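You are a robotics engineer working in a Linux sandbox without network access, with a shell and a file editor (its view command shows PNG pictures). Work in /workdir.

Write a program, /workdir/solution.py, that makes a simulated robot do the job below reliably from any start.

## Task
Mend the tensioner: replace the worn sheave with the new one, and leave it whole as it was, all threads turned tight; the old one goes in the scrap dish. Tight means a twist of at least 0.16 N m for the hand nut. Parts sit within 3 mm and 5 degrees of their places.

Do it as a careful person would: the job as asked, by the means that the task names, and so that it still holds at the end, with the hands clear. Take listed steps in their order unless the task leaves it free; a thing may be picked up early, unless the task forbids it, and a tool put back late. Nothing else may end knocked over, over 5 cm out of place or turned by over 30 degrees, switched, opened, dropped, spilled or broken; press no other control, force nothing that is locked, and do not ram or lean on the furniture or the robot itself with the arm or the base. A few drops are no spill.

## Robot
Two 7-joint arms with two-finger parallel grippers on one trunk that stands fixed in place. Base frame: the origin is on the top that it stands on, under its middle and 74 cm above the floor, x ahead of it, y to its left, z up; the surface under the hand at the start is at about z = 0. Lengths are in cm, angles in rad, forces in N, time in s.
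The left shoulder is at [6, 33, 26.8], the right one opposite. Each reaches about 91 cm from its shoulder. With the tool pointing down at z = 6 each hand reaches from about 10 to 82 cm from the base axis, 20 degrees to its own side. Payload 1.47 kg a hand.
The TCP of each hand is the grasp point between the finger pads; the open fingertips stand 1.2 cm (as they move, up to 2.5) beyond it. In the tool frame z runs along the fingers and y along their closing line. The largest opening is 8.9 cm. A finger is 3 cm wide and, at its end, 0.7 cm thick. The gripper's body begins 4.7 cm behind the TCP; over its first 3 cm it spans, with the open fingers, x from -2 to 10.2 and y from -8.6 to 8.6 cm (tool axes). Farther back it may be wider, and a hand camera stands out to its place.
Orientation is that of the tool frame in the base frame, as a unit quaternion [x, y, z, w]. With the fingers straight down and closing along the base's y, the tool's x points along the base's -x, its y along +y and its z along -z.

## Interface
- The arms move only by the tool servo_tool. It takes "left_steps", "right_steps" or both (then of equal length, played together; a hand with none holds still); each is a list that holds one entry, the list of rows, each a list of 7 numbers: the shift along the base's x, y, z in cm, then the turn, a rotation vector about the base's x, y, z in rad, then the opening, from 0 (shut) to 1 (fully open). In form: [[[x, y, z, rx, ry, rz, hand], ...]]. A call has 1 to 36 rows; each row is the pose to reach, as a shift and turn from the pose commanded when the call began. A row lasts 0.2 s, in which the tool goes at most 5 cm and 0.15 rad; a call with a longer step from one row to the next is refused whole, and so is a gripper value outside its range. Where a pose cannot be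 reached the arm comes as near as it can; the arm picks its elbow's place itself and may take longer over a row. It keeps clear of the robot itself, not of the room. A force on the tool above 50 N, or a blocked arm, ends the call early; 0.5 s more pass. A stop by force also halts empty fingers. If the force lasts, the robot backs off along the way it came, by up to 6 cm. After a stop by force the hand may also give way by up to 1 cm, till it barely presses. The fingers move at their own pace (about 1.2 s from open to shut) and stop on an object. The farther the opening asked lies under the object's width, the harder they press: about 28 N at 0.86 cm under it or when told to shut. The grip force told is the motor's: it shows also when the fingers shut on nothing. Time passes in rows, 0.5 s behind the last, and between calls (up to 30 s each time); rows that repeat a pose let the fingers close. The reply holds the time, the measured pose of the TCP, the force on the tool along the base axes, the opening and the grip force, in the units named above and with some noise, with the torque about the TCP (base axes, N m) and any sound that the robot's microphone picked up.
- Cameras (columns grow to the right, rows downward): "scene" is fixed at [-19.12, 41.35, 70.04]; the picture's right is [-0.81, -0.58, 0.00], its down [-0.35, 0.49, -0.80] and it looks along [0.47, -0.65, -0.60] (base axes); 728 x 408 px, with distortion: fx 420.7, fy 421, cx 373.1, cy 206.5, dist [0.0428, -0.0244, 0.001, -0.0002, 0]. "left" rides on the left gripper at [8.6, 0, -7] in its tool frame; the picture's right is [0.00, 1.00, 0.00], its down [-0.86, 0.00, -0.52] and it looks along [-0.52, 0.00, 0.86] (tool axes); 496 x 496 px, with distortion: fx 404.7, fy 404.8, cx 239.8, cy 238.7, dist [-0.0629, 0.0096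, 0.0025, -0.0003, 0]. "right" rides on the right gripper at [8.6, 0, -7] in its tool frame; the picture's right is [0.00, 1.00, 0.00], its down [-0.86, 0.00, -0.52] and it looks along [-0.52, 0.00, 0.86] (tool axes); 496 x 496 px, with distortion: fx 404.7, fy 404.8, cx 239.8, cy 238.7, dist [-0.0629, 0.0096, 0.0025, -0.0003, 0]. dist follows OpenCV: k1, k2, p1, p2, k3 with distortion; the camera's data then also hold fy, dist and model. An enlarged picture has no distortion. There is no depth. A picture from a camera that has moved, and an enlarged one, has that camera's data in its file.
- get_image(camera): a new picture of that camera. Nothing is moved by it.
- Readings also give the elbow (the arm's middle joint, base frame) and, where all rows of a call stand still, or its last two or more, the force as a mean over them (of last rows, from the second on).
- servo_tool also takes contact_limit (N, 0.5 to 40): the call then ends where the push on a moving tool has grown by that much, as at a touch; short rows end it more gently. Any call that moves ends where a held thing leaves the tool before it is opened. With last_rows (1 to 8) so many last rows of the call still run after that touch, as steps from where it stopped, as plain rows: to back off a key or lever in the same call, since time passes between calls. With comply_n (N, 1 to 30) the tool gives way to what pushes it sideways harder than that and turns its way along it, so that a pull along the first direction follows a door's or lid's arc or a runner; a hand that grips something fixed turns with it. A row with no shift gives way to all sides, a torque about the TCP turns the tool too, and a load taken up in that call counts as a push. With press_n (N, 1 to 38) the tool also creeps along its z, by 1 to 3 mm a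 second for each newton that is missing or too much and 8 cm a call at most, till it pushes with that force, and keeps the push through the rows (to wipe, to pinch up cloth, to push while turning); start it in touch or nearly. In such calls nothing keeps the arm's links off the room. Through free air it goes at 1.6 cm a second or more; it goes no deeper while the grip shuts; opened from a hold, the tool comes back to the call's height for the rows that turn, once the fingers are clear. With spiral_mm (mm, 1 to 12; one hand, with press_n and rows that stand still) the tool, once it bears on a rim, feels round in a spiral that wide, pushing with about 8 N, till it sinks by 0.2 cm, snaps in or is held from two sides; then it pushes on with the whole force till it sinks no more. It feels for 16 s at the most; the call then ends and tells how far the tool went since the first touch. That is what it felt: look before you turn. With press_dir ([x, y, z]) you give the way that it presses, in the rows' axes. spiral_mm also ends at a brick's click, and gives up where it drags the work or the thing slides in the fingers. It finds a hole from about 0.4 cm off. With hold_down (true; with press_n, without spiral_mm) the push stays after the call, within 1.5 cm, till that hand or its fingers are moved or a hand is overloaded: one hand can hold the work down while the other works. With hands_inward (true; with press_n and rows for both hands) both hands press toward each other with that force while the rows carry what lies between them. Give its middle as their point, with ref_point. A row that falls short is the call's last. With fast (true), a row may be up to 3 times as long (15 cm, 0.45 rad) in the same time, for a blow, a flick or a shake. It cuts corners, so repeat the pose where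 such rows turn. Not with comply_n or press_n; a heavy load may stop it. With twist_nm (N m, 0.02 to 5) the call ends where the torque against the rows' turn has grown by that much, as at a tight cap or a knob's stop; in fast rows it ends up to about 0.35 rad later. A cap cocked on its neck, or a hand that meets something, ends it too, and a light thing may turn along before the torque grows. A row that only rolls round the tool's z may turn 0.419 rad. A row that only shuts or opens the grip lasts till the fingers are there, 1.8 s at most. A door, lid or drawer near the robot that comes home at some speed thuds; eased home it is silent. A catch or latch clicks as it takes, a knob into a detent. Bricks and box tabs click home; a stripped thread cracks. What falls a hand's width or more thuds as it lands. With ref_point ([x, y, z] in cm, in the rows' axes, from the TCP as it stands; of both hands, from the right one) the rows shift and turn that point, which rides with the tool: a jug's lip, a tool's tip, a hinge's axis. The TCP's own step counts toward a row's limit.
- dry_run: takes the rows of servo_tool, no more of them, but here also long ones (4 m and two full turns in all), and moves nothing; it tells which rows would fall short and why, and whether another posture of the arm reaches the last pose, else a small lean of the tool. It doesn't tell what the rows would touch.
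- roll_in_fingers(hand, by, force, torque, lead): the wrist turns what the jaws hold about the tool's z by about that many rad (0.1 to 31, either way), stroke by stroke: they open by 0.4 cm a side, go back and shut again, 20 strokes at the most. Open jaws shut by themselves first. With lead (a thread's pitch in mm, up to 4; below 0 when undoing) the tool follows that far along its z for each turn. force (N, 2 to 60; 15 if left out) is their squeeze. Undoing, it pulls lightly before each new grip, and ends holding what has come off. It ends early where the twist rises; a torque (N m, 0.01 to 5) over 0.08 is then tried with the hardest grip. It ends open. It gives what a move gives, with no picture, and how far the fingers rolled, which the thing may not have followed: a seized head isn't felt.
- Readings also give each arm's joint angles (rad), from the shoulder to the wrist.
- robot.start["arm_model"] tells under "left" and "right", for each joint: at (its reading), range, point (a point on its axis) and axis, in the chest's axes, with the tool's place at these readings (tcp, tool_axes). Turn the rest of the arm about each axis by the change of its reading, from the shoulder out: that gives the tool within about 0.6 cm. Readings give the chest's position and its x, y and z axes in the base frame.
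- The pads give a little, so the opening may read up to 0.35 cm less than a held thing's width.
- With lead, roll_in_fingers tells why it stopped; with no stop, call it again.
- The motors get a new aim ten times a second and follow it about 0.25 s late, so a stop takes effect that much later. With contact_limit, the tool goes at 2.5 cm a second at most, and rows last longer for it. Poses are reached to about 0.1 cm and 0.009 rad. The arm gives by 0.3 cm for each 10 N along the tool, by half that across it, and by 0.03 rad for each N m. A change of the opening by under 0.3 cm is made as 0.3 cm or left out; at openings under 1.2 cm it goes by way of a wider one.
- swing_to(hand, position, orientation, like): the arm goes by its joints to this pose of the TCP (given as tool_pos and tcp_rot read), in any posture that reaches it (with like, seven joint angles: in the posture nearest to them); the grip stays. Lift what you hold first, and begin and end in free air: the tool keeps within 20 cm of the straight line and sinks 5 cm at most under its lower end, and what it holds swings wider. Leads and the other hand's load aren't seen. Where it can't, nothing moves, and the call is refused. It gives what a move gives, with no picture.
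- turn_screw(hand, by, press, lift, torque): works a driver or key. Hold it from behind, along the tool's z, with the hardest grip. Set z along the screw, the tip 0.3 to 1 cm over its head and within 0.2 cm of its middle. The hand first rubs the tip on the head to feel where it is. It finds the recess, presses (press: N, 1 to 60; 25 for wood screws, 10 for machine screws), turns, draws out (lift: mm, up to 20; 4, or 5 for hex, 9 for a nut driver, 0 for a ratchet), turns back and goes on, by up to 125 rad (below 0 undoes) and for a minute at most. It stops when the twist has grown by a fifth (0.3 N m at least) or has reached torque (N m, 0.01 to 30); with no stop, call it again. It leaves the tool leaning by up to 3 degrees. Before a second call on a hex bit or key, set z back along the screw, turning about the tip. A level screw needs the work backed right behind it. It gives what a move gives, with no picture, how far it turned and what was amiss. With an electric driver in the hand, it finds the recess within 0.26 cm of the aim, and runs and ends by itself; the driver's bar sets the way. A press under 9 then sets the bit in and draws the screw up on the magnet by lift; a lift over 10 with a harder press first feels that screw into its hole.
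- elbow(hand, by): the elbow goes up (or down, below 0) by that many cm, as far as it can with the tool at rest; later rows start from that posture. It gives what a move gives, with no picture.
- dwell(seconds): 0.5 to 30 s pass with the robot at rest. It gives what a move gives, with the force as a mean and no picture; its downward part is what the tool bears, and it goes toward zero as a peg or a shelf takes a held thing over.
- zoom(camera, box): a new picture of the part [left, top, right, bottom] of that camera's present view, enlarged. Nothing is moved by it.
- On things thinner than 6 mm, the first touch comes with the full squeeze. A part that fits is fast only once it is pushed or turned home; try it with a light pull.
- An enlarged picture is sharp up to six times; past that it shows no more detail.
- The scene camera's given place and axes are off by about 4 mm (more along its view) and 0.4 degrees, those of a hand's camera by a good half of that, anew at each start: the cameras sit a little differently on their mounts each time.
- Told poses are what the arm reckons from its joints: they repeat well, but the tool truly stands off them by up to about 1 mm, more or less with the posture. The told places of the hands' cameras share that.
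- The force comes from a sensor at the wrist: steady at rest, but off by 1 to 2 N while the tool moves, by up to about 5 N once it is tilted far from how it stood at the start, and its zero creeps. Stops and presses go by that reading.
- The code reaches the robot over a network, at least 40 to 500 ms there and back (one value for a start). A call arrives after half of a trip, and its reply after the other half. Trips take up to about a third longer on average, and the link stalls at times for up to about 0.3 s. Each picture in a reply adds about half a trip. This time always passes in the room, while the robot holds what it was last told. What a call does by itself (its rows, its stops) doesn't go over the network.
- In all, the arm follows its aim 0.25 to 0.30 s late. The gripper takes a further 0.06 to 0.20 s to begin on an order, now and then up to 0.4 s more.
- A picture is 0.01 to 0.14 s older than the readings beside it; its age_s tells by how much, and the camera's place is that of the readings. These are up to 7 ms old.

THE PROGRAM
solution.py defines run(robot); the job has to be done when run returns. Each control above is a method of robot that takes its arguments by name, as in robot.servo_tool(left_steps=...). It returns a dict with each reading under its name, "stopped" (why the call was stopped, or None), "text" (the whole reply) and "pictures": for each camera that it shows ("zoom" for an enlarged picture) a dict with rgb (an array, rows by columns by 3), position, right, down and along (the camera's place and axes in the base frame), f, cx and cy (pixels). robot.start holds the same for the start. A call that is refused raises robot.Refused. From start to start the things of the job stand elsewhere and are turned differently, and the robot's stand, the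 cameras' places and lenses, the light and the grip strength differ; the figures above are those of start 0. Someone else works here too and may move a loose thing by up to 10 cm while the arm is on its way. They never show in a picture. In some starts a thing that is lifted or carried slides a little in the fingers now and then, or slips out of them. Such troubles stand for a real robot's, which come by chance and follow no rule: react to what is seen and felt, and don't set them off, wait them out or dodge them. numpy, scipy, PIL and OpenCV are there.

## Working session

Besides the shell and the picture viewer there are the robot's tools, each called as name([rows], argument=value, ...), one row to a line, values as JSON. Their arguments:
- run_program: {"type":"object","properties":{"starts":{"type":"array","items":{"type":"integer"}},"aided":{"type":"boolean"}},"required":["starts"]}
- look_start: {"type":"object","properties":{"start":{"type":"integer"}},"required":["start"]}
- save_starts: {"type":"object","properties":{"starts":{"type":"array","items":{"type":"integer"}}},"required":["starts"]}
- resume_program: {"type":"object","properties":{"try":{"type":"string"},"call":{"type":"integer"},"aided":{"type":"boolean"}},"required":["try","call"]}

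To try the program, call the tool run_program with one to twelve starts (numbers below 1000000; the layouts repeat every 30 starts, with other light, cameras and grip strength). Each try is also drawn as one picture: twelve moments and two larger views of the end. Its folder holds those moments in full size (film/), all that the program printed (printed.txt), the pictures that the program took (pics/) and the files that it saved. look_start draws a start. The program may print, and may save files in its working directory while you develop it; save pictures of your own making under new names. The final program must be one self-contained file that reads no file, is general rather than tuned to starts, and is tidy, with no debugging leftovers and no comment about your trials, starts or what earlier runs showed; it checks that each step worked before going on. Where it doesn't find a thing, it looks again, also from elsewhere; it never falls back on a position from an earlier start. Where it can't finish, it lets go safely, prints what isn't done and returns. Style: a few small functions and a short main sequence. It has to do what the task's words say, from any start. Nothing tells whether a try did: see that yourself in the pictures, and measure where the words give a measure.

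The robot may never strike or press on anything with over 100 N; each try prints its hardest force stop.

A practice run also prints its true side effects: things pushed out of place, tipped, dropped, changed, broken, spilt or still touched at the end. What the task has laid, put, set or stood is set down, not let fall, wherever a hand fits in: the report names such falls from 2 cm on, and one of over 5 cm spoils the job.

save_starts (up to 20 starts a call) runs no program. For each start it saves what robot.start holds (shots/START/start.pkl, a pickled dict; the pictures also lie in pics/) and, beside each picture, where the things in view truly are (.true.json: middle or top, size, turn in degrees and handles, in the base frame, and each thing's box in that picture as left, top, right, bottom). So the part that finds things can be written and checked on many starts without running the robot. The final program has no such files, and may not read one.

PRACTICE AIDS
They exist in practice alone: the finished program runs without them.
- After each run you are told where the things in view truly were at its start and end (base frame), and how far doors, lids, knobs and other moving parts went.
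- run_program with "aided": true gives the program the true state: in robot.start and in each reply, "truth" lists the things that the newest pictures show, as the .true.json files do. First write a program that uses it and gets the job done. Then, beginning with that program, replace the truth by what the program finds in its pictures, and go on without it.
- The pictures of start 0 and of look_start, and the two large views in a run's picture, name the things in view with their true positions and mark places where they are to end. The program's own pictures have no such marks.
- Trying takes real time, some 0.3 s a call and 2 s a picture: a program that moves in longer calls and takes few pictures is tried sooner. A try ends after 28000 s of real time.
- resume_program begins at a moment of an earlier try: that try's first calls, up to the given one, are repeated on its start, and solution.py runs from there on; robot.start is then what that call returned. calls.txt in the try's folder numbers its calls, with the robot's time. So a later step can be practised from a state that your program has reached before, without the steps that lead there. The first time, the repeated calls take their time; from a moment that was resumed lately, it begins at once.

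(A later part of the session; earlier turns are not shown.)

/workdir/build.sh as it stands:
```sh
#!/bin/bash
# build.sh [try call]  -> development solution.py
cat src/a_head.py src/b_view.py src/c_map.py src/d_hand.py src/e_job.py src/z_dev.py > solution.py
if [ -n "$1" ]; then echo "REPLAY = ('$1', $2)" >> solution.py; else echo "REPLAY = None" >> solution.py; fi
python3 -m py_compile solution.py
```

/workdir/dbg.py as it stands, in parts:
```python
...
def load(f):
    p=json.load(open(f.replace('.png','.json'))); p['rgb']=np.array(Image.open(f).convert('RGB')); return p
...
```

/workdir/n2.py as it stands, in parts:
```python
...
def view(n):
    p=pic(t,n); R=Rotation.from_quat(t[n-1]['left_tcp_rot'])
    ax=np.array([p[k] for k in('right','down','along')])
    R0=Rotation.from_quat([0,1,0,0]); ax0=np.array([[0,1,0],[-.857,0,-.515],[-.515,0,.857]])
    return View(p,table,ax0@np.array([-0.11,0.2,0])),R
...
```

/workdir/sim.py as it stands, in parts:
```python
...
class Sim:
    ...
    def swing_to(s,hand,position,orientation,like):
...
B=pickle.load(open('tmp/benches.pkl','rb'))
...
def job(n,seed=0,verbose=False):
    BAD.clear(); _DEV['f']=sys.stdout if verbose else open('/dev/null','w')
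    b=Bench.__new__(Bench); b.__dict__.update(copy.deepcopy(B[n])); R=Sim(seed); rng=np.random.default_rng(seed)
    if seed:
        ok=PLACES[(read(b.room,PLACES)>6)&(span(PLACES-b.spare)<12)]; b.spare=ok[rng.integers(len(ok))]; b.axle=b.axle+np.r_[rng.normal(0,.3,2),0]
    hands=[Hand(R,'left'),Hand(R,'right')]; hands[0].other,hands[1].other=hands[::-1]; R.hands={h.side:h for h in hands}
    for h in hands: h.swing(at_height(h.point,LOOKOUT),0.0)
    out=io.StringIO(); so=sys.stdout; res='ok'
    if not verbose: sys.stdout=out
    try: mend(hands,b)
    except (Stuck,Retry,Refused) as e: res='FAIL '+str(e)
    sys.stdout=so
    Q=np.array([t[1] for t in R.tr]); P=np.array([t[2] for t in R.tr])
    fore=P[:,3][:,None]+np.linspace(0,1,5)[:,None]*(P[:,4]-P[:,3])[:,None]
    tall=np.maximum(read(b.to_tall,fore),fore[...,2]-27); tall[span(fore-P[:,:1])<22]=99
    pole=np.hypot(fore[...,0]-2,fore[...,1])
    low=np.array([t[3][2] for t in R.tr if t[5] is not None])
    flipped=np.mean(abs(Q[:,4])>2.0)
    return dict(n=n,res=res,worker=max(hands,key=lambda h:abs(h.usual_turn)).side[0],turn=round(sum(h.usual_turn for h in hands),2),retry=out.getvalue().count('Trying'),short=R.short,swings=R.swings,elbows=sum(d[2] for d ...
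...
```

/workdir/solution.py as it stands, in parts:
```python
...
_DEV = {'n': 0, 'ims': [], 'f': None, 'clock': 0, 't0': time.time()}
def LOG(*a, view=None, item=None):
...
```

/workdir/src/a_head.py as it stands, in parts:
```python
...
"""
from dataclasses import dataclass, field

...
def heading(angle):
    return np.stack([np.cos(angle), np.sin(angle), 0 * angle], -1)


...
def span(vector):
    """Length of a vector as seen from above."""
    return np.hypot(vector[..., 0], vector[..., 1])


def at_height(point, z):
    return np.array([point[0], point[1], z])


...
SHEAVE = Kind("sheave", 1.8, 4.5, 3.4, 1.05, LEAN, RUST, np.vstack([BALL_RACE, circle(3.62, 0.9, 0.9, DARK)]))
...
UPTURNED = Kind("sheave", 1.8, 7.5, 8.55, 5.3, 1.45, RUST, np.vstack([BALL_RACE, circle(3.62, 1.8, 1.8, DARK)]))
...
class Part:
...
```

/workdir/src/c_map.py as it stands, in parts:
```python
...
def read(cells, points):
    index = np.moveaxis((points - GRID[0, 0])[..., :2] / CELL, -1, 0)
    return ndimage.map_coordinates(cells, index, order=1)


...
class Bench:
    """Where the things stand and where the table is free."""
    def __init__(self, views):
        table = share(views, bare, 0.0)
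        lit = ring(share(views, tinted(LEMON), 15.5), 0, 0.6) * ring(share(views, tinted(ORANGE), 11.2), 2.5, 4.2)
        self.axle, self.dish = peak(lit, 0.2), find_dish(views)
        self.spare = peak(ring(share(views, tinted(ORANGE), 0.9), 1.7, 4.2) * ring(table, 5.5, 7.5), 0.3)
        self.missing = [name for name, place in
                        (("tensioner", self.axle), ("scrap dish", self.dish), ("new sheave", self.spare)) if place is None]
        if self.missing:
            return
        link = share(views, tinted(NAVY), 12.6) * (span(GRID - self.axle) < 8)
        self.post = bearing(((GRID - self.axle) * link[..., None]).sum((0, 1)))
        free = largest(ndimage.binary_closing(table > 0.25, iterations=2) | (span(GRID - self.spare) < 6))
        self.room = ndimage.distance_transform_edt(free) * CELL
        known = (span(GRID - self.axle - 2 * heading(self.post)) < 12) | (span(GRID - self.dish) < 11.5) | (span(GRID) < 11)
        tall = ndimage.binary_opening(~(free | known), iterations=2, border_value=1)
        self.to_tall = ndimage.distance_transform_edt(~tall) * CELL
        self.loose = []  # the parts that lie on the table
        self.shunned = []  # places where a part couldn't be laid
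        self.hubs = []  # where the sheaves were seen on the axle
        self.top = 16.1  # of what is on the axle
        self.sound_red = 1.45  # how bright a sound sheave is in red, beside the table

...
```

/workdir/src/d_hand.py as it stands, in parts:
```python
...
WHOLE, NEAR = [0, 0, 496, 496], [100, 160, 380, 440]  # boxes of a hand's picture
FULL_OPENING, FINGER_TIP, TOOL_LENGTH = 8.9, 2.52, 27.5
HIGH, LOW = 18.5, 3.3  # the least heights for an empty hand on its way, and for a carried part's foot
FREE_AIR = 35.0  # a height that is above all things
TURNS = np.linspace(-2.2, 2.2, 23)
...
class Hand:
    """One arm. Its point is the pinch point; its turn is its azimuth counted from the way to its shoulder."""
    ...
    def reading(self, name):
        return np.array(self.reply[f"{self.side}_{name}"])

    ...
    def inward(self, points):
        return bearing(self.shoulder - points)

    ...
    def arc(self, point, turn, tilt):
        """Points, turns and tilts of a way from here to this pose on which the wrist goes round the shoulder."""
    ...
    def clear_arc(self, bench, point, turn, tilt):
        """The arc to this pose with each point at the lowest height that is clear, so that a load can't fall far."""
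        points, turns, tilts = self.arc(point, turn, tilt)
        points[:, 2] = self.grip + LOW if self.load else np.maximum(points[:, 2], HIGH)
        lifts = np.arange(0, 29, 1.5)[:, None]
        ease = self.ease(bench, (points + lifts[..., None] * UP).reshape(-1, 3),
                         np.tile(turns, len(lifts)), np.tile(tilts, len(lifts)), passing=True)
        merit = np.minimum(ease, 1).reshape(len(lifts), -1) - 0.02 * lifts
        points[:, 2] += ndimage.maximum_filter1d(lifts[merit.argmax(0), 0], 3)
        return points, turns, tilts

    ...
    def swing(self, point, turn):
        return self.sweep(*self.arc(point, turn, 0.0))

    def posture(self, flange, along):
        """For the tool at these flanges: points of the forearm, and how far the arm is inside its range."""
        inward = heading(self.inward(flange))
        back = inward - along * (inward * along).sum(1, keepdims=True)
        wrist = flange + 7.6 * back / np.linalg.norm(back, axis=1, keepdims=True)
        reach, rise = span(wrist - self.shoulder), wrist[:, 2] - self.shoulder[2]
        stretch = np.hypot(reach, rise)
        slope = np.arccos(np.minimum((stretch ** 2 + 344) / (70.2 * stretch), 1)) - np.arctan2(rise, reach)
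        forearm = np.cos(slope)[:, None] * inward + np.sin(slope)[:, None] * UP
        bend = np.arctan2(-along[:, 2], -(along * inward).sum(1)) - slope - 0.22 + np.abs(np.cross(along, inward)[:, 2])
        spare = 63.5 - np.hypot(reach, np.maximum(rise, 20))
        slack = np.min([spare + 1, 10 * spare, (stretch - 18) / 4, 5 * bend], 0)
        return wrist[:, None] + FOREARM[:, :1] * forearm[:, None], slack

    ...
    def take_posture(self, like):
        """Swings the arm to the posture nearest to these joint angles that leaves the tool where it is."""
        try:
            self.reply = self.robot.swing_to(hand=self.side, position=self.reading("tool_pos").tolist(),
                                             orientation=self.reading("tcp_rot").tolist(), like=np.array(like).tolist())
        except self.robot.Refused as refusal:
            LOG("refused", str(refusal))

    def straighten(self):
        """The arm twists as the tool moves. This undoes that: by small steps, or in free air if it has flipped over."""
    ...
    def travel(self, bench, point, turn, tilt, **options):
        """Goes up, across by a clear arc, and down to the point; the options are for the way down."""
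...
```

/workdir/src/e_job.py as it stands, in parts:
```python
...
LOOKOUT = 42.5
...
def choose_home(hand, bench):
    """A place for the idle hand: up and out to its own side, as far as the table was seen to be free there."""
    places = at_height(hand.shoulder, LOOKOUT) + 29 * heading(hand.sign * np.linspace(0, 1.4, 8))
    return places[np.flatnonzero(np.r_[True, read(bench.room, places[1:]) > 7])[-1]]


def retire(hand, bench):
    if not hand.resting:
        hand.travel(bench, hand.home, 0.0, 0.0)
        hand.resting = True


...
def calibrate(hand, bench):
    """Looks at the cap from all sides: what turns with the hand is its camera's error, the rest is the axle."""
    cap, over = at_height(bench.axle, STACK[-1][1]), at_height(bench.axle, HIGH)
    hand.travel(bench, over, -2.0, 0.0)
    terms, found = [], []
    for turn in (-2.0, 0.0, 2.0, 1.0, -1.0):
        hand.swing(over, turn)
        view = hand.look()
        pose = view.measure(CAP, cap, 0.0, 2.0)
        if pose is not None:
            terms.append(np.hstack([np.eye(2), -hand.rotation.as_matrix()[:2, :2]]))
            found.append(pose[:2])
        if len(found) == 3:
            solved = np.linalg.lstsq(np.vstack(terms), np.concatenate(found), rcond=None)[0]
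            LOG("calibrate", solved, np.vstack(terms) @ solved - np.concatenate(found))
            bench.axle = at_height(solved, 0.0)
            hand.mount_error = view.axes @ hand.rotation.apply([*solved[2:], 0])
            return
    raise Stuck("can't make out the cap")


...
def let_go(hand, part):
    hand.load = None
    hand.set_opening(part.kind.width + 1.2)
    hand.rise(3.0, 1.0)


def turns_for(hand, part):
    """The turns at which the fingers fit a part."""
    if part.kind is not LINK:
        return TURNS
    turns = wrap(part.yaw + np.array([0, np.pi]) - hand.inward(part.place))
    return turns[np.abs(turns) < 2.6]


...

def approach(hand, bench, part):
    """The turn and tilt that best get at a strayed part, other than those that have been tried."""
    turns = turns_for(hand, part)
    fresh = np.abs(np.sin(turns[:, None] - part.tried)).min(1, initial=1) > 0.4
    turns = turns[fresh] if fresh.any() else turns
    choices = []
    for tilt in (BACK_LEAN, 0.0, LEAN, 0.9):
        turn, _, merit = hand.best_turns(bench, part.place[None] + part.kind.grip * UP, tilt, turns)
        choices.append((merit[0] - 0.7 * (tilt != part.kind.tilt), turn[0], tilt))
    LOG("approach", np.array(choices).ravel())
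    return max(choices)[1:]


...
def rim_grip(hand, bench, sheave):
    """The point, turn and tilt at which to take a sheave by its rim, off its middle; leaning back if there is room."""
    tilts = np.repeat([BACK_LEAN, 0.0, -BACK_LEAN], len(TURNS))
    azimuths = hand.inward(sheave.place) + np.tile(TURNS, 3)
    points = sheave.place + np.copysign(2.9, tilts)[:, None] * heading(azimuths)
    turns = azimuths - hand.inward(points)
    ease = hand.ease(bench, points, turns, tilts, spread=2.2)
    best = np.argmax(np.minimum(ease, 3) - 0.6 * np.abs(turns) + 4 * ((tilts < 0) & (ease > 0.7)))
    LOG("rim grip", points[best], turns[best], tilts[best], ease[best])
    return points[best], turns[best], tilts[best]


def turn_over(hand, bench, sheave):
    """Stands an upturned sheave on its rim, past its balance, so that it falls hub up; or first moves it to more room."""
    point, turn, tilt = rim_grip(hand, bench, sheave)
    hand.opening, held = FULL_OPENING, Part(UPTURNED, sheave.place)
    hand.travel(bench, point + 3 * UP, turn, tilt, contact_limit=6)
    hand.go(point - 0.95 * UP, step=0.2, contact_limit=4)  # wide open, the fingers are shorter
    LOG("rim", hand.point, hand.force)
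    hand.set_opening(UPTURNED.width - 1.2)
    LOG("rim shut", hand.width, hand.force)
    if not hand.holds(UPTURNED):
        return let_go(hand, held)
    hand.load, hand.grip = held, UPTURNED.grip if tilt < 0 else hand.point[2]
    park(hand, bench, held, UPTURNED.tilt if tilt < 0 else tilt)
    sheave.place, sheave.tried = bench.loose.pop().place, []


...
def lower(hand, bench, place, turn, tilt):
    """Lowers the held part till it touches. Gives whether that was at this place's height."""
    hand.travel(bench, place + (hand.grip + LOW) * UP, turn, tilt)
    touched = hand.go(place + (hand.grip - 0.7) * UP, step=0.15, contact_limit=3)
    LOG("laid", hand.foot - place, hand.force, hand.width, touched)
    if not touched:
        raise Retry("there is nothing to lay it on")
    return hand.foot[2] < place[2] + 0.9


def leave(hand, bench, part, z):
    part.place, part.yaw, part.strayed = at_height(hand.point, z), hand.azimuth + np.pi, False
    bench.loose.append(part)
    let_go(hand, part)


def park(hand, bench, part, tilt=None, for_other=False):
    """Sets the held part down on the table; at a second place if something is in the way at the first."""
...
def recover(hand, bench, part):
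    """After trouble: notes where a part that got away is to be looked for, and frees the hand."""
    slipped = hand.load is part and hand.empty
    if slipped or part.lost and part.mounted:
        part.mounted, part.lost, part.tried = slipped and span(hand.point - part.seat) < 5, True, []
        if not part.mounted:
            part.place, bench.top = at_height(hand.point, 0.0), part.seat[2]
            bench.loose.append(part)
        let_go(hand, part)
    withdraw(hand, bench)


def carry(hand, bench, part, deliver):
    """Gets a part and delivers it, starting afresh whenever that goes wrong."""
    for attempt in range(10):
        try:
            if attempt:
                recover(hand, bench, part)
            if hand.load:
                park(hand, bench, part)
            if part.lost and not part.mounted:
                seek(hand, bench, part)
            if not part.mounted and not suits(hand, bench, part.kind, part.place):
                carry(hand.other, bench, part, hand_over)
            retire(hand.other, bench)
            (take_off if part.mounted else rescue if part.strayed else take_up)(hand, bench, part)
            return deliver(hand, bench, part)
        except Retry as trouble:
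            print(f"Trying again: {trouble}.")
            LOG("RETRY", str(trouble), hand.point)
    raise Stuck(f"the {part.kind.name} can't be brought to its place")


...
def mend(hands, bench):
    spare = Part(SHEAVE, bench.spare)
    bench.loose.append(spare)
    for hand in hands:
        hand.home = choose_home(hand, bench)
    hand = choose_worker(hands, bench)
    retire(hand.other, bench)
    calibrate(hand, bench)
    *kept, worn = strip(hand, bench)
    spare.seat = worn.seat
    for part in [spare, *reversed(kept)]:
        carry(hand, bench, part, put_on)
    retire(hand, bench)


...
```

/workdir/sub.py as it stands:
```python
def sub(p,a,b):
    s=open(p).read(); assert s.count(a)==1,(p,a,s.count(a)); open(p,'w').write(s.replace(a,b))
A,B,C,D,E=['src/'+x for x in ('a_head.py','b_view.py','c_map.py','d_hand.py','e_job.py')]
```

```bash
cd /workdir; python3 - <<'E'
import re,glob
for f in sorted(glob.glob('runs/03[3-6]*/log.txt')):
    L=open(f).read().split('\n'); truth=''
    i=0
    while i<len(L):
        if 'TRUTH' in L[i] and 'sheave' in L[i] and 'new' not in L[i]: truth=re.sub(r'.*\] ','',L[i])
        m=[re.match(r'\[(\d+) .*measure sheave \[(.*?)\] ([\d.]+) off',x) for x in L[i:i+4]]
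        if len(m)==4 and all(m) and len({x[1] for x in m})==1:
            print(f[5:-8],m[0][1],[(x[3],x[2].split()[2]) for x in m],'|',truth,'|', 'RIM' if 'rim grip' in L[i+4] else ''); i+=3
        i+=1
E
```

```text
033_start1 165 [('0.92', '-0.29'), ('0.92', '-0.29'), ('0.55', '-1.17'), ('0.53', '-1.17')] |  | 
033_start20 180 [('0.89', '0.25'), ('0.89', '0.25'), ('0.73', '0.03'), ('0.73', '0.03')] |  | 
033_start5 157 [('0.85', '-0.37'), ('0.26', '1.59'), ('0.51', '-0.64'), ('0.18', '1.19')] |  | 
033_start5 244 [('0.81', '-0.44'), ('0.81', '-0.44'), ('0.62', '-0.81'), ('0.62', '-0.8')] |  | 
033_start5 297 [('0.9', '-0.39'), ('0.91', '-0.39'), ('0.53', '-0.61'), ('0.54', '-0.61')] |  | 
033_start8 148 [('0.93', '-0.12'), ('0.93', '-0.12'), ('0.53', '-0.57'), ('0.61', '-0.57')] |  | 
033_start8 261 [('0.91', '-0.13'), ('0.91', '-0.13'), ('0.53', '-1.01'), ('0.53', '-1.01')] |  | 
034_start1 232 [('0.44', '0.39'), ('0.44', '0.39'), ('0.88', '0.03'), ('0.88', '0.03')] | tilt 180 yaw 34.0 dist 13.7 | 
035_start1 232 [('0.47', '0.34'), ('0.47', '0.34'), ('0.88', '0.'), ('0.88', '0.')] | tilt 180 yaw 34.0 dist 13.7 | RIM
035_start1 295 [('0.59', '0.25'), ('0.59', '0.25'), ('0.8', '-0.01'), ('0.8', '-0.01')] | tilt 180 yaw 34.0 dist 13.7 | RIM
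036_start10 255 [('0.17', '-0.71'), ('0.21', '1.17'), ('0.19', '0.53'), ('0.24', '1.78')] | tilt 43 yaw -93.0 dist 8.0 | 
036_start10 309 [('0.15', '-0.36'), ('0.26', '0.48'), ('0.28', '-0.47'), ('0.22', '1.25')] | tilt 43 yaw -93.0 dist 8.0 | 
036_start10 360 [('0.26', '0.36'), ('0.35', '1.12'), ('0.28', '0.25'), ('0.35', '1.39')] | tilt 43 yaw -93.0 dist 8.0 | 
036_start10 408 [('0.35', '-0.17'), ('0.48', '0.92'), ('0.38', '0.51'), ('0.36', '1.35')] | tilt 43 yaw -93.0 dist 8.0 | 
036_start10 456 [('0.49', '0.6'), ('0.49', '0.6'), ('0.44', '0.75'), ('0.44', '0.75')] | tilt 43 yaw -93.0 dist 8.0 | 
036_start10 508 [('0.69', '0.38'), ('0.69', '0.37'), ('0.66', '0.44'), ('0.67', '0.44')] | tilt 43 yaw -93.0 dist 8.0 | 
036_start10 596 [('0.67', '0.2'), ('0.67', '0.19'), ('0.9', '0.19'), ('0.9', '0.19')] | tilt 179 yaw -173.0 dist 12.8 | RIM
036_start10 647 [('0.67', '0.41'), ('0.67', '0.41'), ('0.94', '0.23'), ('0.94', '0.23')] | tilt 179 yaw -173.0 dist 12.8 | RIM
036_start10 694 [('0.67', '0.29'), ('0.67', '0.29'), ('0.92', '0.21'), ('0.92', '0.21')] | tilt 179 yaw -173.0 dist 12.8 | RIM
036_start10 742 [('0.6', '0.58'), ('0.6', '0.58'), ('0.92', '0.31'), ('0.92', '0.31')] | tilt 179 yaw -173.0 dist 12.8 | RIM
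036_start10 793 [('0.67', '0.23'), ('0.67', '0.23'), ('0.89', '0.24'), ('0.89', '0.24')] | tilt 179 yaw -173.0 dist 12.8 | RIM
036_start10 842 [('0.67', '0.28'), ('0.67', '0.28'), ('0.88', '0.22'), ('0.88', '0.22')] | tilt 179 yaw -173.0 dist 12.8 | RIM
036_start10 891 [('0.67', '0.22'), ('0.67', '0.22'), ('0.88', '0.21'), ('0.88', '0.21')] | tilt 179 yaw -173.0 dist 12.8 | RIM
036_start10 941 [('0.67', '0.25'), ('0.67', '0.25'), ('0.91', '0.23'), ('0.91', '0.23')] | tilt 179 yaw -173.0 dist 12.8 | RIM
036_start10 990 [('0.67', '0.19'), ('0.67', '0.21'), ('0.9', '0.22'), ('0.9', '0.22')] | tilt 179 yaw -173.0 dist 12.8 | RIM
036_start19 233 [('0.58', '0.29'), ('0.59', '0.29'), ('0.89', '0.01'), ('0.88', '0.01')] |  | RIM
036_start19 304 [('0.91', '-0.01'), ('0.91', '-0.01'), ('0.75', '-0.26'), ('0.75', '-0.26')] |  | 
036_start19 381 [('0.16', '-0.09'), ('0.17', '1.22'), ('0.16', '0.72'), ('0.19', '0.08')] | tilt 61 yaw -96.0 dist 7.3 | 
036_start19 430 [('0.14', '-0.1'), ('0.15', '0.23'), ('0.13', '0.93'), ('0.12', '0.95')] | tilt 61 yaw -96.0 dist 7.3 | 
036_start19 480 [('0.15', '-1.45'), ('0.14', '1.31'), ('0.18', '-1.14'), ('0.17', '0.4')] | tilt 61 yaw -96.0 dist 7.3 | 
036_start19 531 [('0.13', '0.41'), ('0.18', '0.86'), ('0.15', '0.04'), ('0.17', '0.47')] | tilt 61 yaw -96.0 dist 7.3 | 
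036_start19 583 [('0.26', '-1.'), ('0.27', '-0.21'), ('0.26', '-0.29'), ('0.22', '0.86')] | tilt 61 yaw -96.0 dist 7.3 | 
036_start19 634 [('0.23', '-0.96'), ('0.19', '0.46'), ('0.23', '-0.28'), ('0.19', '0.36')] | tilt 61 yaw -96.0 dist 7.3 | 
036_start19 684 [('0.18', '1.21'), ('0.16', '1.63'), ('0.17', '0.85'), ('0.19', '1.42')] | tilt 61 yaw -96.0 dist 7.3 | 
036_start19 733 [('0.26', '0.39'), ('0.26', '1.03'), ('0.27', '0.26'), ('0.21', '1.01')] | tilt 61 yaw -96.0 dist 7.3 | 
036_start20 248 [('0.86', '0.78'), ('0.86', '0.78'), ('0.73', '0.57'), ('0.73', '0.57')] | tilt 0 yaw 163.0 dist 30.1 | 
036_start20 336 [('0.23', '-0.14'), ('0.47', '1.05'), ('0.45', '0.49'), ('0.43', '1.19')] | tilt 14 yaw 99.0 dist 11.6 | 
036_start20 440 [('0.9', '-0.02'), ('0.9', '-0.02'), ('0.74', '-0.33'), ('0.73', '-0.33')] | tilt 0 yaw 110.0 dist 16.4 | 
036_start20 510 [('0.98', '-0.11'), ('0.98', '-0.11'), ('0.58', '-0.32'), ('0.55', '0.07')] | tilt 0 yaw 125.0 dist 11.7 | 
036_start20 610 [('0.35', '0.02'), ('0.34', '0.6'), ('0.32', '0.09'), ('0.34', '0.46')] | tilt 10 yaw -84.0 dist 27.5 | 
036_start23 258 [('0.37', '0.67'), ('0.37', '0.67'), ('0.38', '0.62'), ('0.37', '0.79')] | tilt 21 yaw 126.0 dist 26.6 | 
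036_start23 359 [('0.31', '-0.07'), ('0.88', '0.9'), ('0.27', '0.13'), ('0.59', '0.73')] | tilt 1 yaw 99.0 dist 9.0 | 
036_start23 458 [('0.44', '0.41'), ('0.44', '1.1'), ('0.46', '0.59'), ('0.45', '1.24')] | tilt 13 yaw -78.0 dist 11.8 | 
036_start23 567 [('0.81', '-0.01'), ('0.8', '-0.01'), ('0.47', '-0.52'), ('0.46', '-0.52')] | tilt 0 yaw 89.0 dist 18.7 | 
036_start23 644 [('0.49', '0.96'), ('0.47', '1.02'), ('0.42', '0.71'), ('0.41', '0.98')] | tilt 12 yaw 97.0 dist 10.8 | 
036_start3 241 [('0.45', '0.5'), ('0.45', '0.5'), ('0.58', '0.13'), ('0.58', '0.13')] | tilt 175 yaw 87.0 dist 14.6 | RIM
036_start3 315 [('0.67', '-0.02'), ('0.67', '-0.02'), ('0.42', '-0.53'), ('0.42', '-0.53')] | tilt 175 yaw 87.0 dist 14.6 | 
036_start3 414 [('0.43', '0.45'), ('0.43', '0.45'), ('0.76', '0.02'), ('0.76', '0.02')] | tilt 175 yaw 87.0 dist 14.6 | RIM
036_start3 493 [('0.67', '-0.06'), ('0.67', '-0.06'), ('0.44', '-0.51'), ('0.44', '-0.5')] | tilt 175 yaw 87.0 dist 14.6 | 
036_start3 577 [('0.42', '0.15'), ('0.37', '0.71'), ('0.37', '0.75'), ('0.37', '0.77')] | tilt 12 yaw -54.0 dist 9.4 | 
036_start3 673 [('0.47', '-0.09'), ('0.47', '-0.09'), ('0.51', '0.12'), ('0.5', '0.12')] | tilt 7 yaw -74.0 dist 10.8 | RIM
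036_start3 734 [('0.57', '-0.01'), ('0.56', '-0.02'), ('0.49', '0.06'), ('0.53', '0.44')] | tilt 7 yaw -74.0 dist 10.8 | 
036_start5 308 [('0.46', '0.37'), ('0.46', '0.37'), ('0.87', '-0.01'), ('0.88', '-0.01')] | tilt 180 yaw -146.0 dist 13.8 | RIM
036_start5 372 [('0.96', '-0.15'), ('0.37', '1.04'), ('0.57', '-0.3'), ('0.38', '0.89')] | tilt 180 yaw -146.0 dist 13.8 | 
036_start5 461 [('0.5', '0.21'), ('0.51', '0.21'), ('0.51', '0.2'), ('0.52', '0.21')] | tilt 8 yaw 102.0 dist 10.2 | 
036_start5 510 [('0.47', '0.41'), ('0.48', '0.42'), ('0.5', '0.43'), ('0.51', '0.43')] | tilt 8 yaw 102.0 dist 10.2 | RIM
036_start5 570 [('0.47', '-0.2'), ('0.47', '-0.2'), ('0.44', '0.54'), ('0.43', '0.53')] | tilt 8 yaw 102.0 dist 10.2 | 
036_start5 654 [('0.46', '0.73'), ('0.45', '0.73'), ('0.47', '0.14'), ('0.47', '0.14')] | tilt 8 yaw 21.0 dist 9.1 | 
036_start5 749 [('0.49', '0.34'), ('0.49', '0.34'), ('0.69', '0.03'), ('0.7', '0.03')] | tilt 180 yaw 178.0 dist 13.9 | RIM
036_start5 806 [('0.57', '0.24'), ('0.57', '0.24'), ('0.75', '0.'), ('0.75', '0.')] | tilt 180 yaw 178.0 dist 13.9 | RIM
036_start5 873 [('1.0', '-0.14'), ('0.37', '1.37'), ('0.58', '-0.32'), ('0.31', '0.63')] | tilt 180 yaw 178.0 dist 13.9 | 
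036_start8 249 [('0.56', '0.46'), ('0.56', '0.46'), ('0.59', '0.58'), ('0.59', '0.58')] | tilt 11 yaw -83.0 dist 9.9 | 
036_start8 301 [('0.61', '0.6'), ('0.61', '0.6'), ('0.61', '0.64'), ('0.61', '0.64')] | tilt 11 yaw -83.0 dist 9.9 | 
036_start8 351 [('0.44', '0.12'), ('0.45', '0.7'), ('0.44', '0.06'), ('0.42', '0.66')] | tilt 11 yaw -83.0 dist 9.9 | 
036_start8 402 [('0.67', '0.38'), ('0.67', '0.38'), ('0.67', '0.5'), ('0.67', '0.5')] | tilt 11 yaw -83.0 dist 9.9 | 
036_start8 455 [('0.67', '0.32'), ('0.67', '0.32'), ('0.72', '0.42'), ('0.72', '0.42')] | tilt 11 yaw -83.0 dist 9.9 | 
036_start8 505 [('0.21', '0.43'), ('0.52', '0.85'), ('0.43', '-0.22'), ('0.53', '0.94')] | tilt 11 yaw -83.0 dist 9.9 | 
036_start8 624 [('0.56', '0.46'), ('0.56', '0.46'), ('0.57', '0.57'), ('0.57', '0.58')] | tilt 11 yaw -28.0 dist 10.6 | 
036_start8 677 [('0.59', '0.62'), ('0.59', '0.62'), ('0.6', '0.63'), ('0.6', '0.64')] | tilt 11 yaw -28.0 dist 10.6 | 
036_start8 727 [('0.49', '0.07'), ('0.43', '1.18'), ('0.5', '-0.11'), ('0.49', '0.55')] | tilt 11 yaw -28.0 dist 10.6 | 
036_start8 824 [('0.43', '0.26'), ('0.44', '0.23'), ('0.42', '0.79'), ('0.42', '0.79')] | tilt 154 yaw -104.0 dist 8.1 | 
036_start8 879 [('0.6', '0.41'), ('0.6', '0.42'), ('0.67', '0.19'), ('0.67', '0.19')] | tilt 154 yaw -104.0 dist 8.1 | 
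036_start8 935 [('0.49', '0.43'), ('0.49', '0.43'), ('0.53', '0.43'), ('0.53', '0.42')] | tilt 154 yaw -104.0 dist 8.1 | RIM
036_start8 989 [('0.51', '0.6'), ('0.44', '1.19'), ('0.28', '0.2'), ('0.56', '0.39')] | tilt 154 yaw -104.0 dist 8.1 | 
036_start8 1037 [('0.5', '0.54'), ('0.47', '0.52'), ('0.6', '0.52'), ('0.64', '0.52')] | tilt 154 yaw -104.0 dist 8.1 | RIM
036_start8 1091 [('0.65', '0.32'), ('0.65', '0.32'), ('0.75', '0.17'), ('0.75', '0.17')] | tilt 154 yaw -104.0 dist 8.1 | 
036_start8 1147 [('0.53', '0.36'), ('0.53', '0.36'), ('0.67', '0.14'), ('0.69', '0.14')] | tilt 154 yaw -104.0 dist 8.1 | RIM
```

```bash
cd /workdir; grep -v "stops so far: [0-9], the hardest at [0-9]* N$" runs/036_start8/log.txt | awk -F'[][ ]' '($2>=190 && $2<=530) || /TRUTH/' | grep -v "measure\|find" | cut -c1-220 | head -90
```

```text
[190 313s 825r] colour 1.93
[191 316s 834r] grasp [0.02 0.05 0.07] [-0.1 -0.2  0.2] None
[192 318s 844r] shut 3.32 [-0.01 -0.    0.06] [-2.  -1.7  0.5]
[193 322s 870r] lifted [ 22.99 -14.94  16.19] [-0.5 -0.1 -0.6] 3.32
[193 322s 871r] spot sheave [30.  0.  0.] -1.78 2.02 2.02
[193 322s 871r] travel right [30.    0.    4.41] -1.78 0.62 [18 18 18 18 13  4  4] [ 1.46 -0.47 -0.16  2.59 -0.52  1.48  2.47]
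[194]   >> heard: thud
[194 325s 882r] INJECT sheave at 10.56 outward z 3.2 top 10.3
   TRUTH new sheave [16.3, 0.4, 0.9] tilt 0 yaw 99.0 dist 16.8
   TRUTH line sheave [27.6, -6.2, 1.7] tilt 11 yaw -83.0 dist 9.9
[198 330s 905r] RETRY the sheave slipped out of the fingers [28.84 -2.52  4.35]
[201 334s 917r] travel right [28.5  1.5 42.5] 0.0 0.0 [18 18 18 18 18 20 22 24 27 29 31 33 36 38 40 42] [ 1.46  0.12 -0.24  2.3  -0.57  1.13  2.44]
[242 386s 1072r] suits right [27.5 -6.   0. ] -0.45 -0.45
[242 386s 1073r] approach [-2.35  0.   -0.45 -1.84 -1.8   0.   -0.46 -1.8   0.62 -1.17 -2.    0.9 ]
[242 386s 1073r] travel right [27.5 -6.   9.5] -1.8 0.62 [43 40 38 36 34 32 30 28 26 24 22 20 18 18 18 18 18] [ 0.93 -0.14  0.05  1.55  0.01  1.74 -0.01]
[252 405s 1117r] grasp [0.02 0.08 0.54] [-0.7 -0.1  3.3] stopped in row 13 (right hand): the force on the tool changed by as mu
[252 405s 1117r] shut 5.08 [0.02 0.08 0.54] [-0.7 -0.1  3.3]
[254 408s 1122r] RETRY the fingers missed the sheave [27.52 -5.9   4.56]
[255 409s 1125r] travel right [27.   1.5 42.5] 0.0 0.0 [18 18 18 18 18 18 19 22 24 26 29 31 33 36 38 40 42] [ 0.88  0.1   0.34  2.42 -0.63  1.08  2.55]
[295 457s 1221r] suits right [28. -6.  0.] -0.45 -0.45
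[295 457s 1221r] approach [-2.35  0.   -0.45 -2.18 -1.2   0.   -1.3  -1.2   0.62 -3.21 -1.    0.9 ]
[295 457s 1221r] travel right [28.  -6.   9.5] -1.2 0.62 [42 39 36 33 30 27 24 21 18 18 18 18] [ 1.   -0.17  0.02  1.58  0.01  1.73 -0.  ]
[303 476s 1264r] felt [27.7  -5.9   2.66] [-0.2  1.1  0.5]
[304 477s 1270r] grasp [-0.02 -0.06 -0.03] [-0.4  1.9  0.7] None
[305 478s 1277r] shut 2.2 [-0.03 -0.06 -0.03] [-0.5 -0.4  0.4]
[307 481s 1282r] RETRY the fingers missed the sheave [27.67 -5.95  5.77]
[308 482s 1285r] travel right [27.   1.5 42.5] 0.0 0.0 [18 18 18 18 20 23 26 30 33 36 39 42] [ 0.58 -0.18  0.62  2.7  -0.81  0.74  2.17]
[347 531s 1392r] suits right [27.5 -6.   0. ] -0.45 -0.45
[347 531s 1392r] approach [-2.35  0.   -0.45 -2.54 -0.6   0.   -4.23 -0.2   0.62 -5.63 -0.6   0.9 ]
[347 531s 1392r] travel right [27.5 -6.   9.5] 0.0 -0.45 [43 34 32 26 26] [ 1.   -0.17  0.02  1.58  0.    1.73 -0.  ]
[352 548s 1430r] felt [27.6  -5.96  1.81] [-0.1 -0.7  1. ]
[353 549s 1432r] grasp [-0.1  -0.05  0.01] [-0.4 -0.4 -0.2] None
[354 550s 1435r] shut 3.28 [-0.03  0.01  0.2 ] [ 0.  -1.4  4.3]
[355 551s 1437r] RETRY the sheave slipped out of the fingers [27.5  -5.95  2.72]
[358 555s 1443r] travel right [27.   1.5 42.5] 0.0 0.0 [26 26 31 34 42] [ 0.95  0.15 -0.04  2.24  0.    1.2  -0.01]
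[395 600s 1507r] suits right [27. -5.  0.] -0.45 -0.04
[395 600s 1507r] approach [-1.94  0.4  -0.45 -1.84 -1.8   0.   -0.46 -1.8   0.62 -1.23 -2.2   0.9 ]
[395 600s 1507r] travel right [27.  -5.   9.5] -1.8 0.62 [42 40 38 36 34 32 30 28 26 24 22 20 18 18 18 18 18] [ 0.98 -0.17  0.04  1.58  0.01  1.73 -0.01]
[405 619s 1534r] grasp [-0.09  0.01  0.44] [-0.6 -0.5  0.9] stopped in row 14 (right hand): the force on the tool changed by as mu
[405 619s 1534r] shut 4.89 [-0.09  0.01  0.44] [-0.6 -0.5  0.9]
[407 622s 1539r] RETRY the fingers missed the sheave [27.22 -5.33  4.53]
[408 623s 1540r] travel right [27.   1.5 42.5] 0.0 0.0 [18 18 18 18 18 18 19 22 24 26 29 31 33 36 38 40 42] [ 0.85  0.11  0.37  2.42 -0.65  1.08  2.55]
[448 671s 1614r] suits right [27.  -5.5  0. ] -0.45 -0.45
[448 671s 1614r] approach [-2.23 -0.2  -0.45 -2.23 -1.2   0.   -0.86 -1.2   0.62 -4.35 -1.    0.9 ]
[448 671s 1614r] travel right [27.  -5.5  9.5] -1.2 0.62 [43 40 37 34 31 28 25 22 19 18 18 18] [ 0.99 -0.17  0.03  1.58  0.01  1.73  0.  ]
[457 692s 1652r] felt [27.41 -5.26  2.23] [0.  0.1 1. ]
[458 693s 1658r] grasp [ 0.01 -0.09  0.03] [-0.6  2.3  0.8] None
[459 695s 1665r] shut 2.24 [-0.01 -0.15 -0.01] [ 0.2 -0.5  0.7]
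[461 697s 1676r] RETRY the fingers missed the sheave [27.41 -5.41  5.36]
[462 699s 1678r] travel right [27.   1.5 42.5] 0.0 0.0 [18 18 18 18 20 23 26 29 33 36 39 42] [ 0.97 -0.14  0.24  2.7  -0.93  0.76  2.24]
[501 747s 1776r] suits right [28. -5.  0.] -0.45 0.35
[501 747s 1776r] approach [-1.65  0.4  -0.45 -2.54 -0.6   0.   -3.14 -0.6   0.62 -4.76 -0.6   0.9 ]
[501 747s 1776r] travel right [28.  -5.   9.5] 0.4 -0.45 [42 34 27 24 24] [ 1.29 -0.17 -0.23  1.58 -0.04  1.73  0.04]
[507 767s 1839r] felt [27.78 -4.36  1.15] [ 0.1 -0.6  1.1]
[508 768s 1842r] grasp [ 0.   -0.02 -0.04] [ 0.3 -0.4  0.1] None
[509 769s 1847r] shut 3.4 [ 0.02  0.   -0.02] [ 1.  -0.3  1.7]
[510 771s 1857r] spot sheave [19.5 15.   0. ] -1.8 1.91 1.91
[510 771s 1857r] travel right [19.5  15.    4.33] -1.8 -0.45 [4 4 4 4 4 4 4 4 4 4 4 4 4 4 4 4] [ 1.3   0.26 -0.31  2.23 -0.07  1.09 -0.27]
[517 784s 1894r] laid [0.06 0.02 0.24] [ 0.  -1.   0.2] 3.4 stopped in row 24 (right hand): the force on the tool changed by as mu
[519 787s 1901r] travel right [19.56 15.02  4.25] 1.0 0.62 [18 18 18 18 20 20 20 18 22 26 26 26 26 22 20 18 18 18 18 18 18 18 18 18] [ 1.39  0.34 -0.26  2.13  0.78  0.8   1.07]
   TRUTH new sheave [16.3, 0.4, 0.9] tilt 0 yaw 99.0 dist 16.8
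   TRUTH line sheave [28.8, -6.1, 1.8] tilt 11 yaw -28.0 dist 10.6
   TRUTH new sheave [16.3, 0.4, 0.9] tilt 0 yaw 98.0 dist 16.8
   TRUTH line sheave [18.7, -8.1, 2.0] tilt 154 yaw -104.0 dist 8.1
   TRUTH new sheave [17.3, 1.2, 0.9] tilt 0 yaw 99.0 dist 17.2
   TRUTH line sheave [25.0, -9.0, 4.2] tilt 109 yaw -136.0 dist 6.3
```

```bash
cd /workdir; cp -r src src_v3f; cat > ed1.py <<'X'
from sub import *
# loose parts as a set; a slip of whatever is held
sub(C,'self.loose = []  # the parts that lie on the table','self.loose = set()  # the parts that lie on the table')
sub(E,'''    bench.loose.append(part)
    let_go(hand, part)''','''    bench.loose.add(part)
    let_go(hand, part)''')
sub(E,'bench.loose.append(spare)','bench.loose.add(spare)')
sub(E,'''    slipped = hand.load is part and hand.empty
''','''    slipped = hand.load and hand.empty
''')
sub(E,'''            bench.loose.append(part)
        let_go(hand, part)''','''            bench.loose.add(part)
        let_go(hand, hand.load or part)''')
sub(E,'''            if hand.load:
                park(hand, bench, part)
            if part.lost''','''            if hand.load:
                park(hand, bench, hand.load)
            if part.lost''')
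sub(E,'for attempt in range(10):','for attempt in range(14):')
sub(E,'''    sheave.place, sheave.tried = bench.loose.pop().place, []''','''    bench.loose.remove(held)
    sheave.place, sheave.tried = held.place, []''')
# untried turns
sub(E,'''def approach(hand, bench, part):
    """The turn and tilt that best get at a strayed part, other than those that have been tried."""
    turns = turns_for(hand, part)
    fresh = np.abs(np.sin(turns[:, None] - part.tried)).min(1, initial=1) > 0.4
''','''def untried(turns, tried):
    return np.abs(np.sin(turns[:, None] - tried)).min(1, initial=1) > 0.4


def approach(hand, bench, part):
    """The turn and tilt that best get at a strayed part, other than those that have been tried."""
    turns = turns_for(hand, part)
    fresh = untried(turns, part.tried)
''')
sub(E,'''    best = np.argmax(np.minimum(ease, 3) - 0.6 * np.abs(turns) + 4 * ((tilts < 0) & (ease > 0.7)))
''','''    merit = np.minimum(ease, 3) - 0.6 * np.abs(turns) + 4 * ((tilts < 0) & (ease > 0.7))
    best = np.argmax(merit + 3 * untried(turns, sheave.tried[:-1]))
    sheave.tried[-1] = turns[best]
''')
sub(E,'''            if pose is not None:
                readings.append((view.match - 0.1 * (kind is UPTURNED), kind, pose + np.r_[view.excess, 0]))
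    return max(readings, key=lambda reading: reading[0])[1:] if readings else (part.kind, None)
''','''            lie = (part.kind, None) if pose is None else (kind, pose + np.r_[view.excess, 0])
            readings.append((view.match - 0.1 * (kind is UPTURNED), lie))
    return max(readings, key=lambda reading: reading[0])[1]
''')
sub(E,'''    return hand.foot[2] < place[2] + 0.9''','''    return hand.foot[2] < place[2] + (2.0 if hand.load.strayed else 0.9)''')
# keep in over unseen ground
sub(D,'''        points, turns, tilts = self.arc(point, turn, tilt)
        points[:, 2] =''','''        points, turns, tilts = self.arc(point, turn, tilt)
        if read(bench.to_tall, points).min() < 1:  # past the table that was seen there may be a wall
            from_ends = np.minimum(span(points - points[0]), span(points - points[-1]))
            points += np.clip(span(points - self.shoulder) - 45, 0, from_ends)[:, None] * heading(self.inward(points))
        points[:, 2] =''')
X
PYTHONPATH=. python3 ed1.py; grep -n "loose" src/*.py x*.py sim.py u*.py | grep -i "append\|pop" ; sed -i 's/bench.loose.append(spare)/bench.loose.add(spare)/' x*.py; sed -i 's/b.__dict__.update(copy.deepcopy(B\[n\]));/b.__dict__.update(copy.deepcopy(B[n])); b.loose=set();/' sim.py; ./build.sh; export OMP_NUM_THREADS=1; N=3 python3 sim.py 0
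```

```text
x10.py:34:    bench.loose.append(spare)
x5.py:30:    bench.loose.append(spare)
x7.py:34:    bench.loose.append(spare)
x8.py:35:    bench.loose.append(spare)
u2.py:11:        p=Part(SHEAVE,b.axle+12*heading(np.float64(k*1.57+n))); b.loose.append(p)
TOTAL {'retry': 0, 'short': 0, 'swings': 378, 'elbows': 152, 'flips': np.int64(0), 'high': 3355, 'rows': 76580, 'bad': 0} fail 0 right [2, 3, 6, 7, 8, 10, 11, 12, 14, 17, 18, 21, 23, 24, 27, 28, 29]
```

```bash
cd /workdir; sed -i 's/b.loose.append(p)/b.loose.add(p)/' u2.py; cat > ed2.py <<'X'
from sub import *
sub(A,'from dataclasses import dataclass, field','from contextlib import suppress\nfrom dataclasses import dataclass, field')
sub(D,'''        try:
            self.reply = self.robot.swing_to(hand=self.side, position=self.reading("tool_pos").tolist(),
                                             orientation=self.reading("tcp_rot").tolist(), like=np.array(like).tolist())
        except self.robot.Refused as refusal:
            LOG("refused", str(refusal))
''','''        with suppress(self.robot.Refused):
            self.reply = self.robot.swing_to(hand=self.side, position=self.reading("tool_pos").tolist(),
                                             orientation=self.reading("tcp_rot").tolist(), like=np.array(like).tolist())
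''')
sub(D,'''        slope = np.arccos(np.minimum((stretch ** 2 + 344) / (70.2 * stretch), 1)) - np.arctan2(rise, reach)
''','''        at_wrist = (stretch ** 2 + FOREARM_LENGTH ** 2 - UPPER_ARM_LENGTH ** 2) / (2 * FOREARM_LENGTH * stretch)
        slope = np.arccos(np.minimum(at_wrist, 1)) - np.arctan2(rise, reach)
''')
sub(D,'''FULL_OPENING, FINGER_TIP, TOOL_LENGTH = 8.9, 2.52, 27.5
''','''FULL_OPENING, FINGER_TIP, TOOL_LENGTH = 8.9, 2.52, 27.5
UPPER_ARM_LENGTH, FOREARM_LENGTH = 29.8, 35.1
''')
X
PYTHONPATH=. python3 ed2.py; python3 -c "print(35.1**2-29.8**2)"
cat > final.sh <<'X'
#!/bin/bash
cat src/a_head.py src/b_view.py src/c_map.py src/d_hand.py src/e_job.py | grep -v '^ *LOG(' > solution.py
python3 -m py_compile solution.py && ! grep -n "LOG" solution.py; wc solution.py
X
chmod +x final.sh; ./final.sh; python3 -m pyflakes solution.py 2>&1 | head; awk 'length>125' solution.py | wc -l; awk '{ if (length>m) m=length } END {print m}' solution.py
cat > w2.py <<'X'
exec(open('sim.py').read().split("if __name__")[0])
_DEV['f']=open('/dev/null','w')
b=Bench.__new__(Bench); b.__dict__.update(copy.deepcopy(B[23])); b.loose=set(); R=Sim(0)
hands=[Hand(R,'left'),Hand(R,'right')]; hands[0].other,hands[1].other=hands[::-1]; R.hands={h.side:h for h in hands}
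for h in hands: h.swing(at_height(h.point,LOOKOUT),0.0); h.home=choose_home(h,b)
h=hands[1]; retire(h.other,b); h.travel(b,np.array([39,24,4.4]),-2.2,0.0); h.load=Part(SHEAVE,np.zeros(3)); h.grip=1.05; h.opening=2.2
print(h.clear_arc(b,np.array([57,-60,4.4]),-2.2,0.0)[0].round().T)
X
./build.sh; python3 w2.py
```

```text
343.9699999999999
 1187  7094 56753 solution.py
python3.13: No module named pyflakes
2
132Traceback (most recent call last):
  File "/workdir/w2.py", line 6, in <module>
    h=hands[1]; retire(h.other,b); h.travel(b,np.array([39,24,4.4]),-2.2,0.0); h.load=Part(SHEAVE,np.zeros(3)); h.grip=1.05; h.opening=2.2
                                   ~~~~~~~~^^^^^^^^^^^^^^^^^^^^^^^^^^^^^^^^^^
  File "<string>", line 72, in travel
  File "<string>", line 587, in travel
Retry: the right hand fell short
```

```bash
cd /workdir; sed -i 's/np.array(\[39,24,4.4\])/np.array([38,22,4.4])/' w2.py; python3 w2.py
```

```text
[[ 38.  39.  39.  40.  39.  39.  39.  40.  41.  42.  43.  44.  45.  46.  47.  48.  49.  49.  50.  50.  51.  51.  51.  51.  51.  51.  51.  50.  50.  50.  52.  53.  55.  56.  57.]
 [ 22.  18.  14.  10.   6.   2.  -1.  -3.  -5.  -6.  -8. -10. -11. -13. -15. -17. -19. -21. -23. -25. -27. -29. -31. -33. -35. -37. -39. -41. -43. -45. -47. -50. -53. -57. -60.]
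 [ 22.  22.  31.  31.  31.  31.  31.  31.  31.  31.  31.  31.  31.  31.  31.  31.  31.  31.  31.  31.  31.  31.  31.  31.  31.  31.  31.  30.   6.   4.   4.   4.   4.   4.   4.]]
```

```bash
cd /workdir; ./final.sh; awk 'length>120 {print FILENAME":"NR": "length": "$0}' solution.py; python3 - <<'X'
import ast,collections
src=open('solution.py').read(); t=ast.parse(src)
loads=collections.Counter(n.id for n in ast.walk(t) if isinstance(n,ast.Name) and isinstance(n.ctx,ast.Load))
attrs=collections.Counter(n.attr for n in ast.walk(t) if isinstance(n,ast.Attribute) and isinstance(n.ctx,ast.Load))
for n in ast.walk(t):
    if isinstance(n,ast.FunctionDef):
        st={x.id for x in ast.walk(n) if isinstance(x,ast.Name) and isinstance(x.ctx,ast.Store)}|{a.arg for a in n.args.args}
        ld={x.id for x in ast.walk(n) if isinstance(x,ast.Name) and isinstance(x.ctx,ast.Load)}
        u=st-ld-{'_','self'}
        if u: print('unused in',n.name,u)
        if not loads[n.name] and not attrs[n.name] and n.name not in('run','__init__'): print('unused fn',n.name)
for n in t.body:
    if isinstance(n,ast.Assign):
        for x in ast.walk(n):
            if isinstance(x,ast.Name) and isinstance(x.ctx,ast.Store) and not loads[x.id]: print('unused global',x.id)
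for n in ast.walk(t):
    if isinstance(n,ast.Attribute) and isinstance(n.ctx,ast.Store) and not attrs[n.attr]: print('unused attr',n.attr)
X
```

```text
 1187  7094 56753 solution.py
solution.py:283: 123:         rims = view.project(middle + [r * rim + z * way for r, z in ((0.62, 0.8), (0.8, 0.62), (0.8, -0.8), (0.42, -0.8))])
solution.py:301: 123:                         (("tensioner", self.axle), ("scrap dish", self.dish), ("new sheave", self.spare)) if place is None]
solution.py:308: 124:         known = (span(GRID - self.axle - 2 * heading(self.post)) < 12) | (span(GRID - self.dish) < 11.5) | (span(GRID) < 11)
solution.py:488: 125:         points = reach[:, None] * heading(angle) + z[:, None] * UP + TOOL_LENGTH * np.sin(tilts)[:, None] * heading(outwards)
solution.py:700: 122:     turns = np.clip(hand.usual_turn + np.linspace(-0.8, 0.8, 5), TURNS[0], TURNS[-1]) if tilt == kind.tilt else TURNS[::2]
solution.py:712: 121:         merit = merit + hand.other.best_turns(bench, places + kind.grip * UP, kind.tilt)[2] - 0.04 * np.abs(places[:, 1])
solution.py:857: 122:     """Stands an upturned sheave on its rim, past its balance, so that it falls hub up; or first moves it to more room."""
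solution.py:897: 132:             hand.go(at_height(pose, hand.point[2]), attitude(pose[3] + np.pi, tilt) if kind is LINK else None, 0.5, contact_limit=6)
solution.py:944: 129:         red, shown = np.nansum(view.round_about(np.float32(np.dstack([tinted(RED)(view), view.shown])), part.place + UP, 5.5), 0)
solution.py:1092: 121:     hand.go(at_height(part.seat, STUD_TOP + 0.3) + righting.apply(hand.point - pose[:3]), righting * hand.rotation, 0.25)
```

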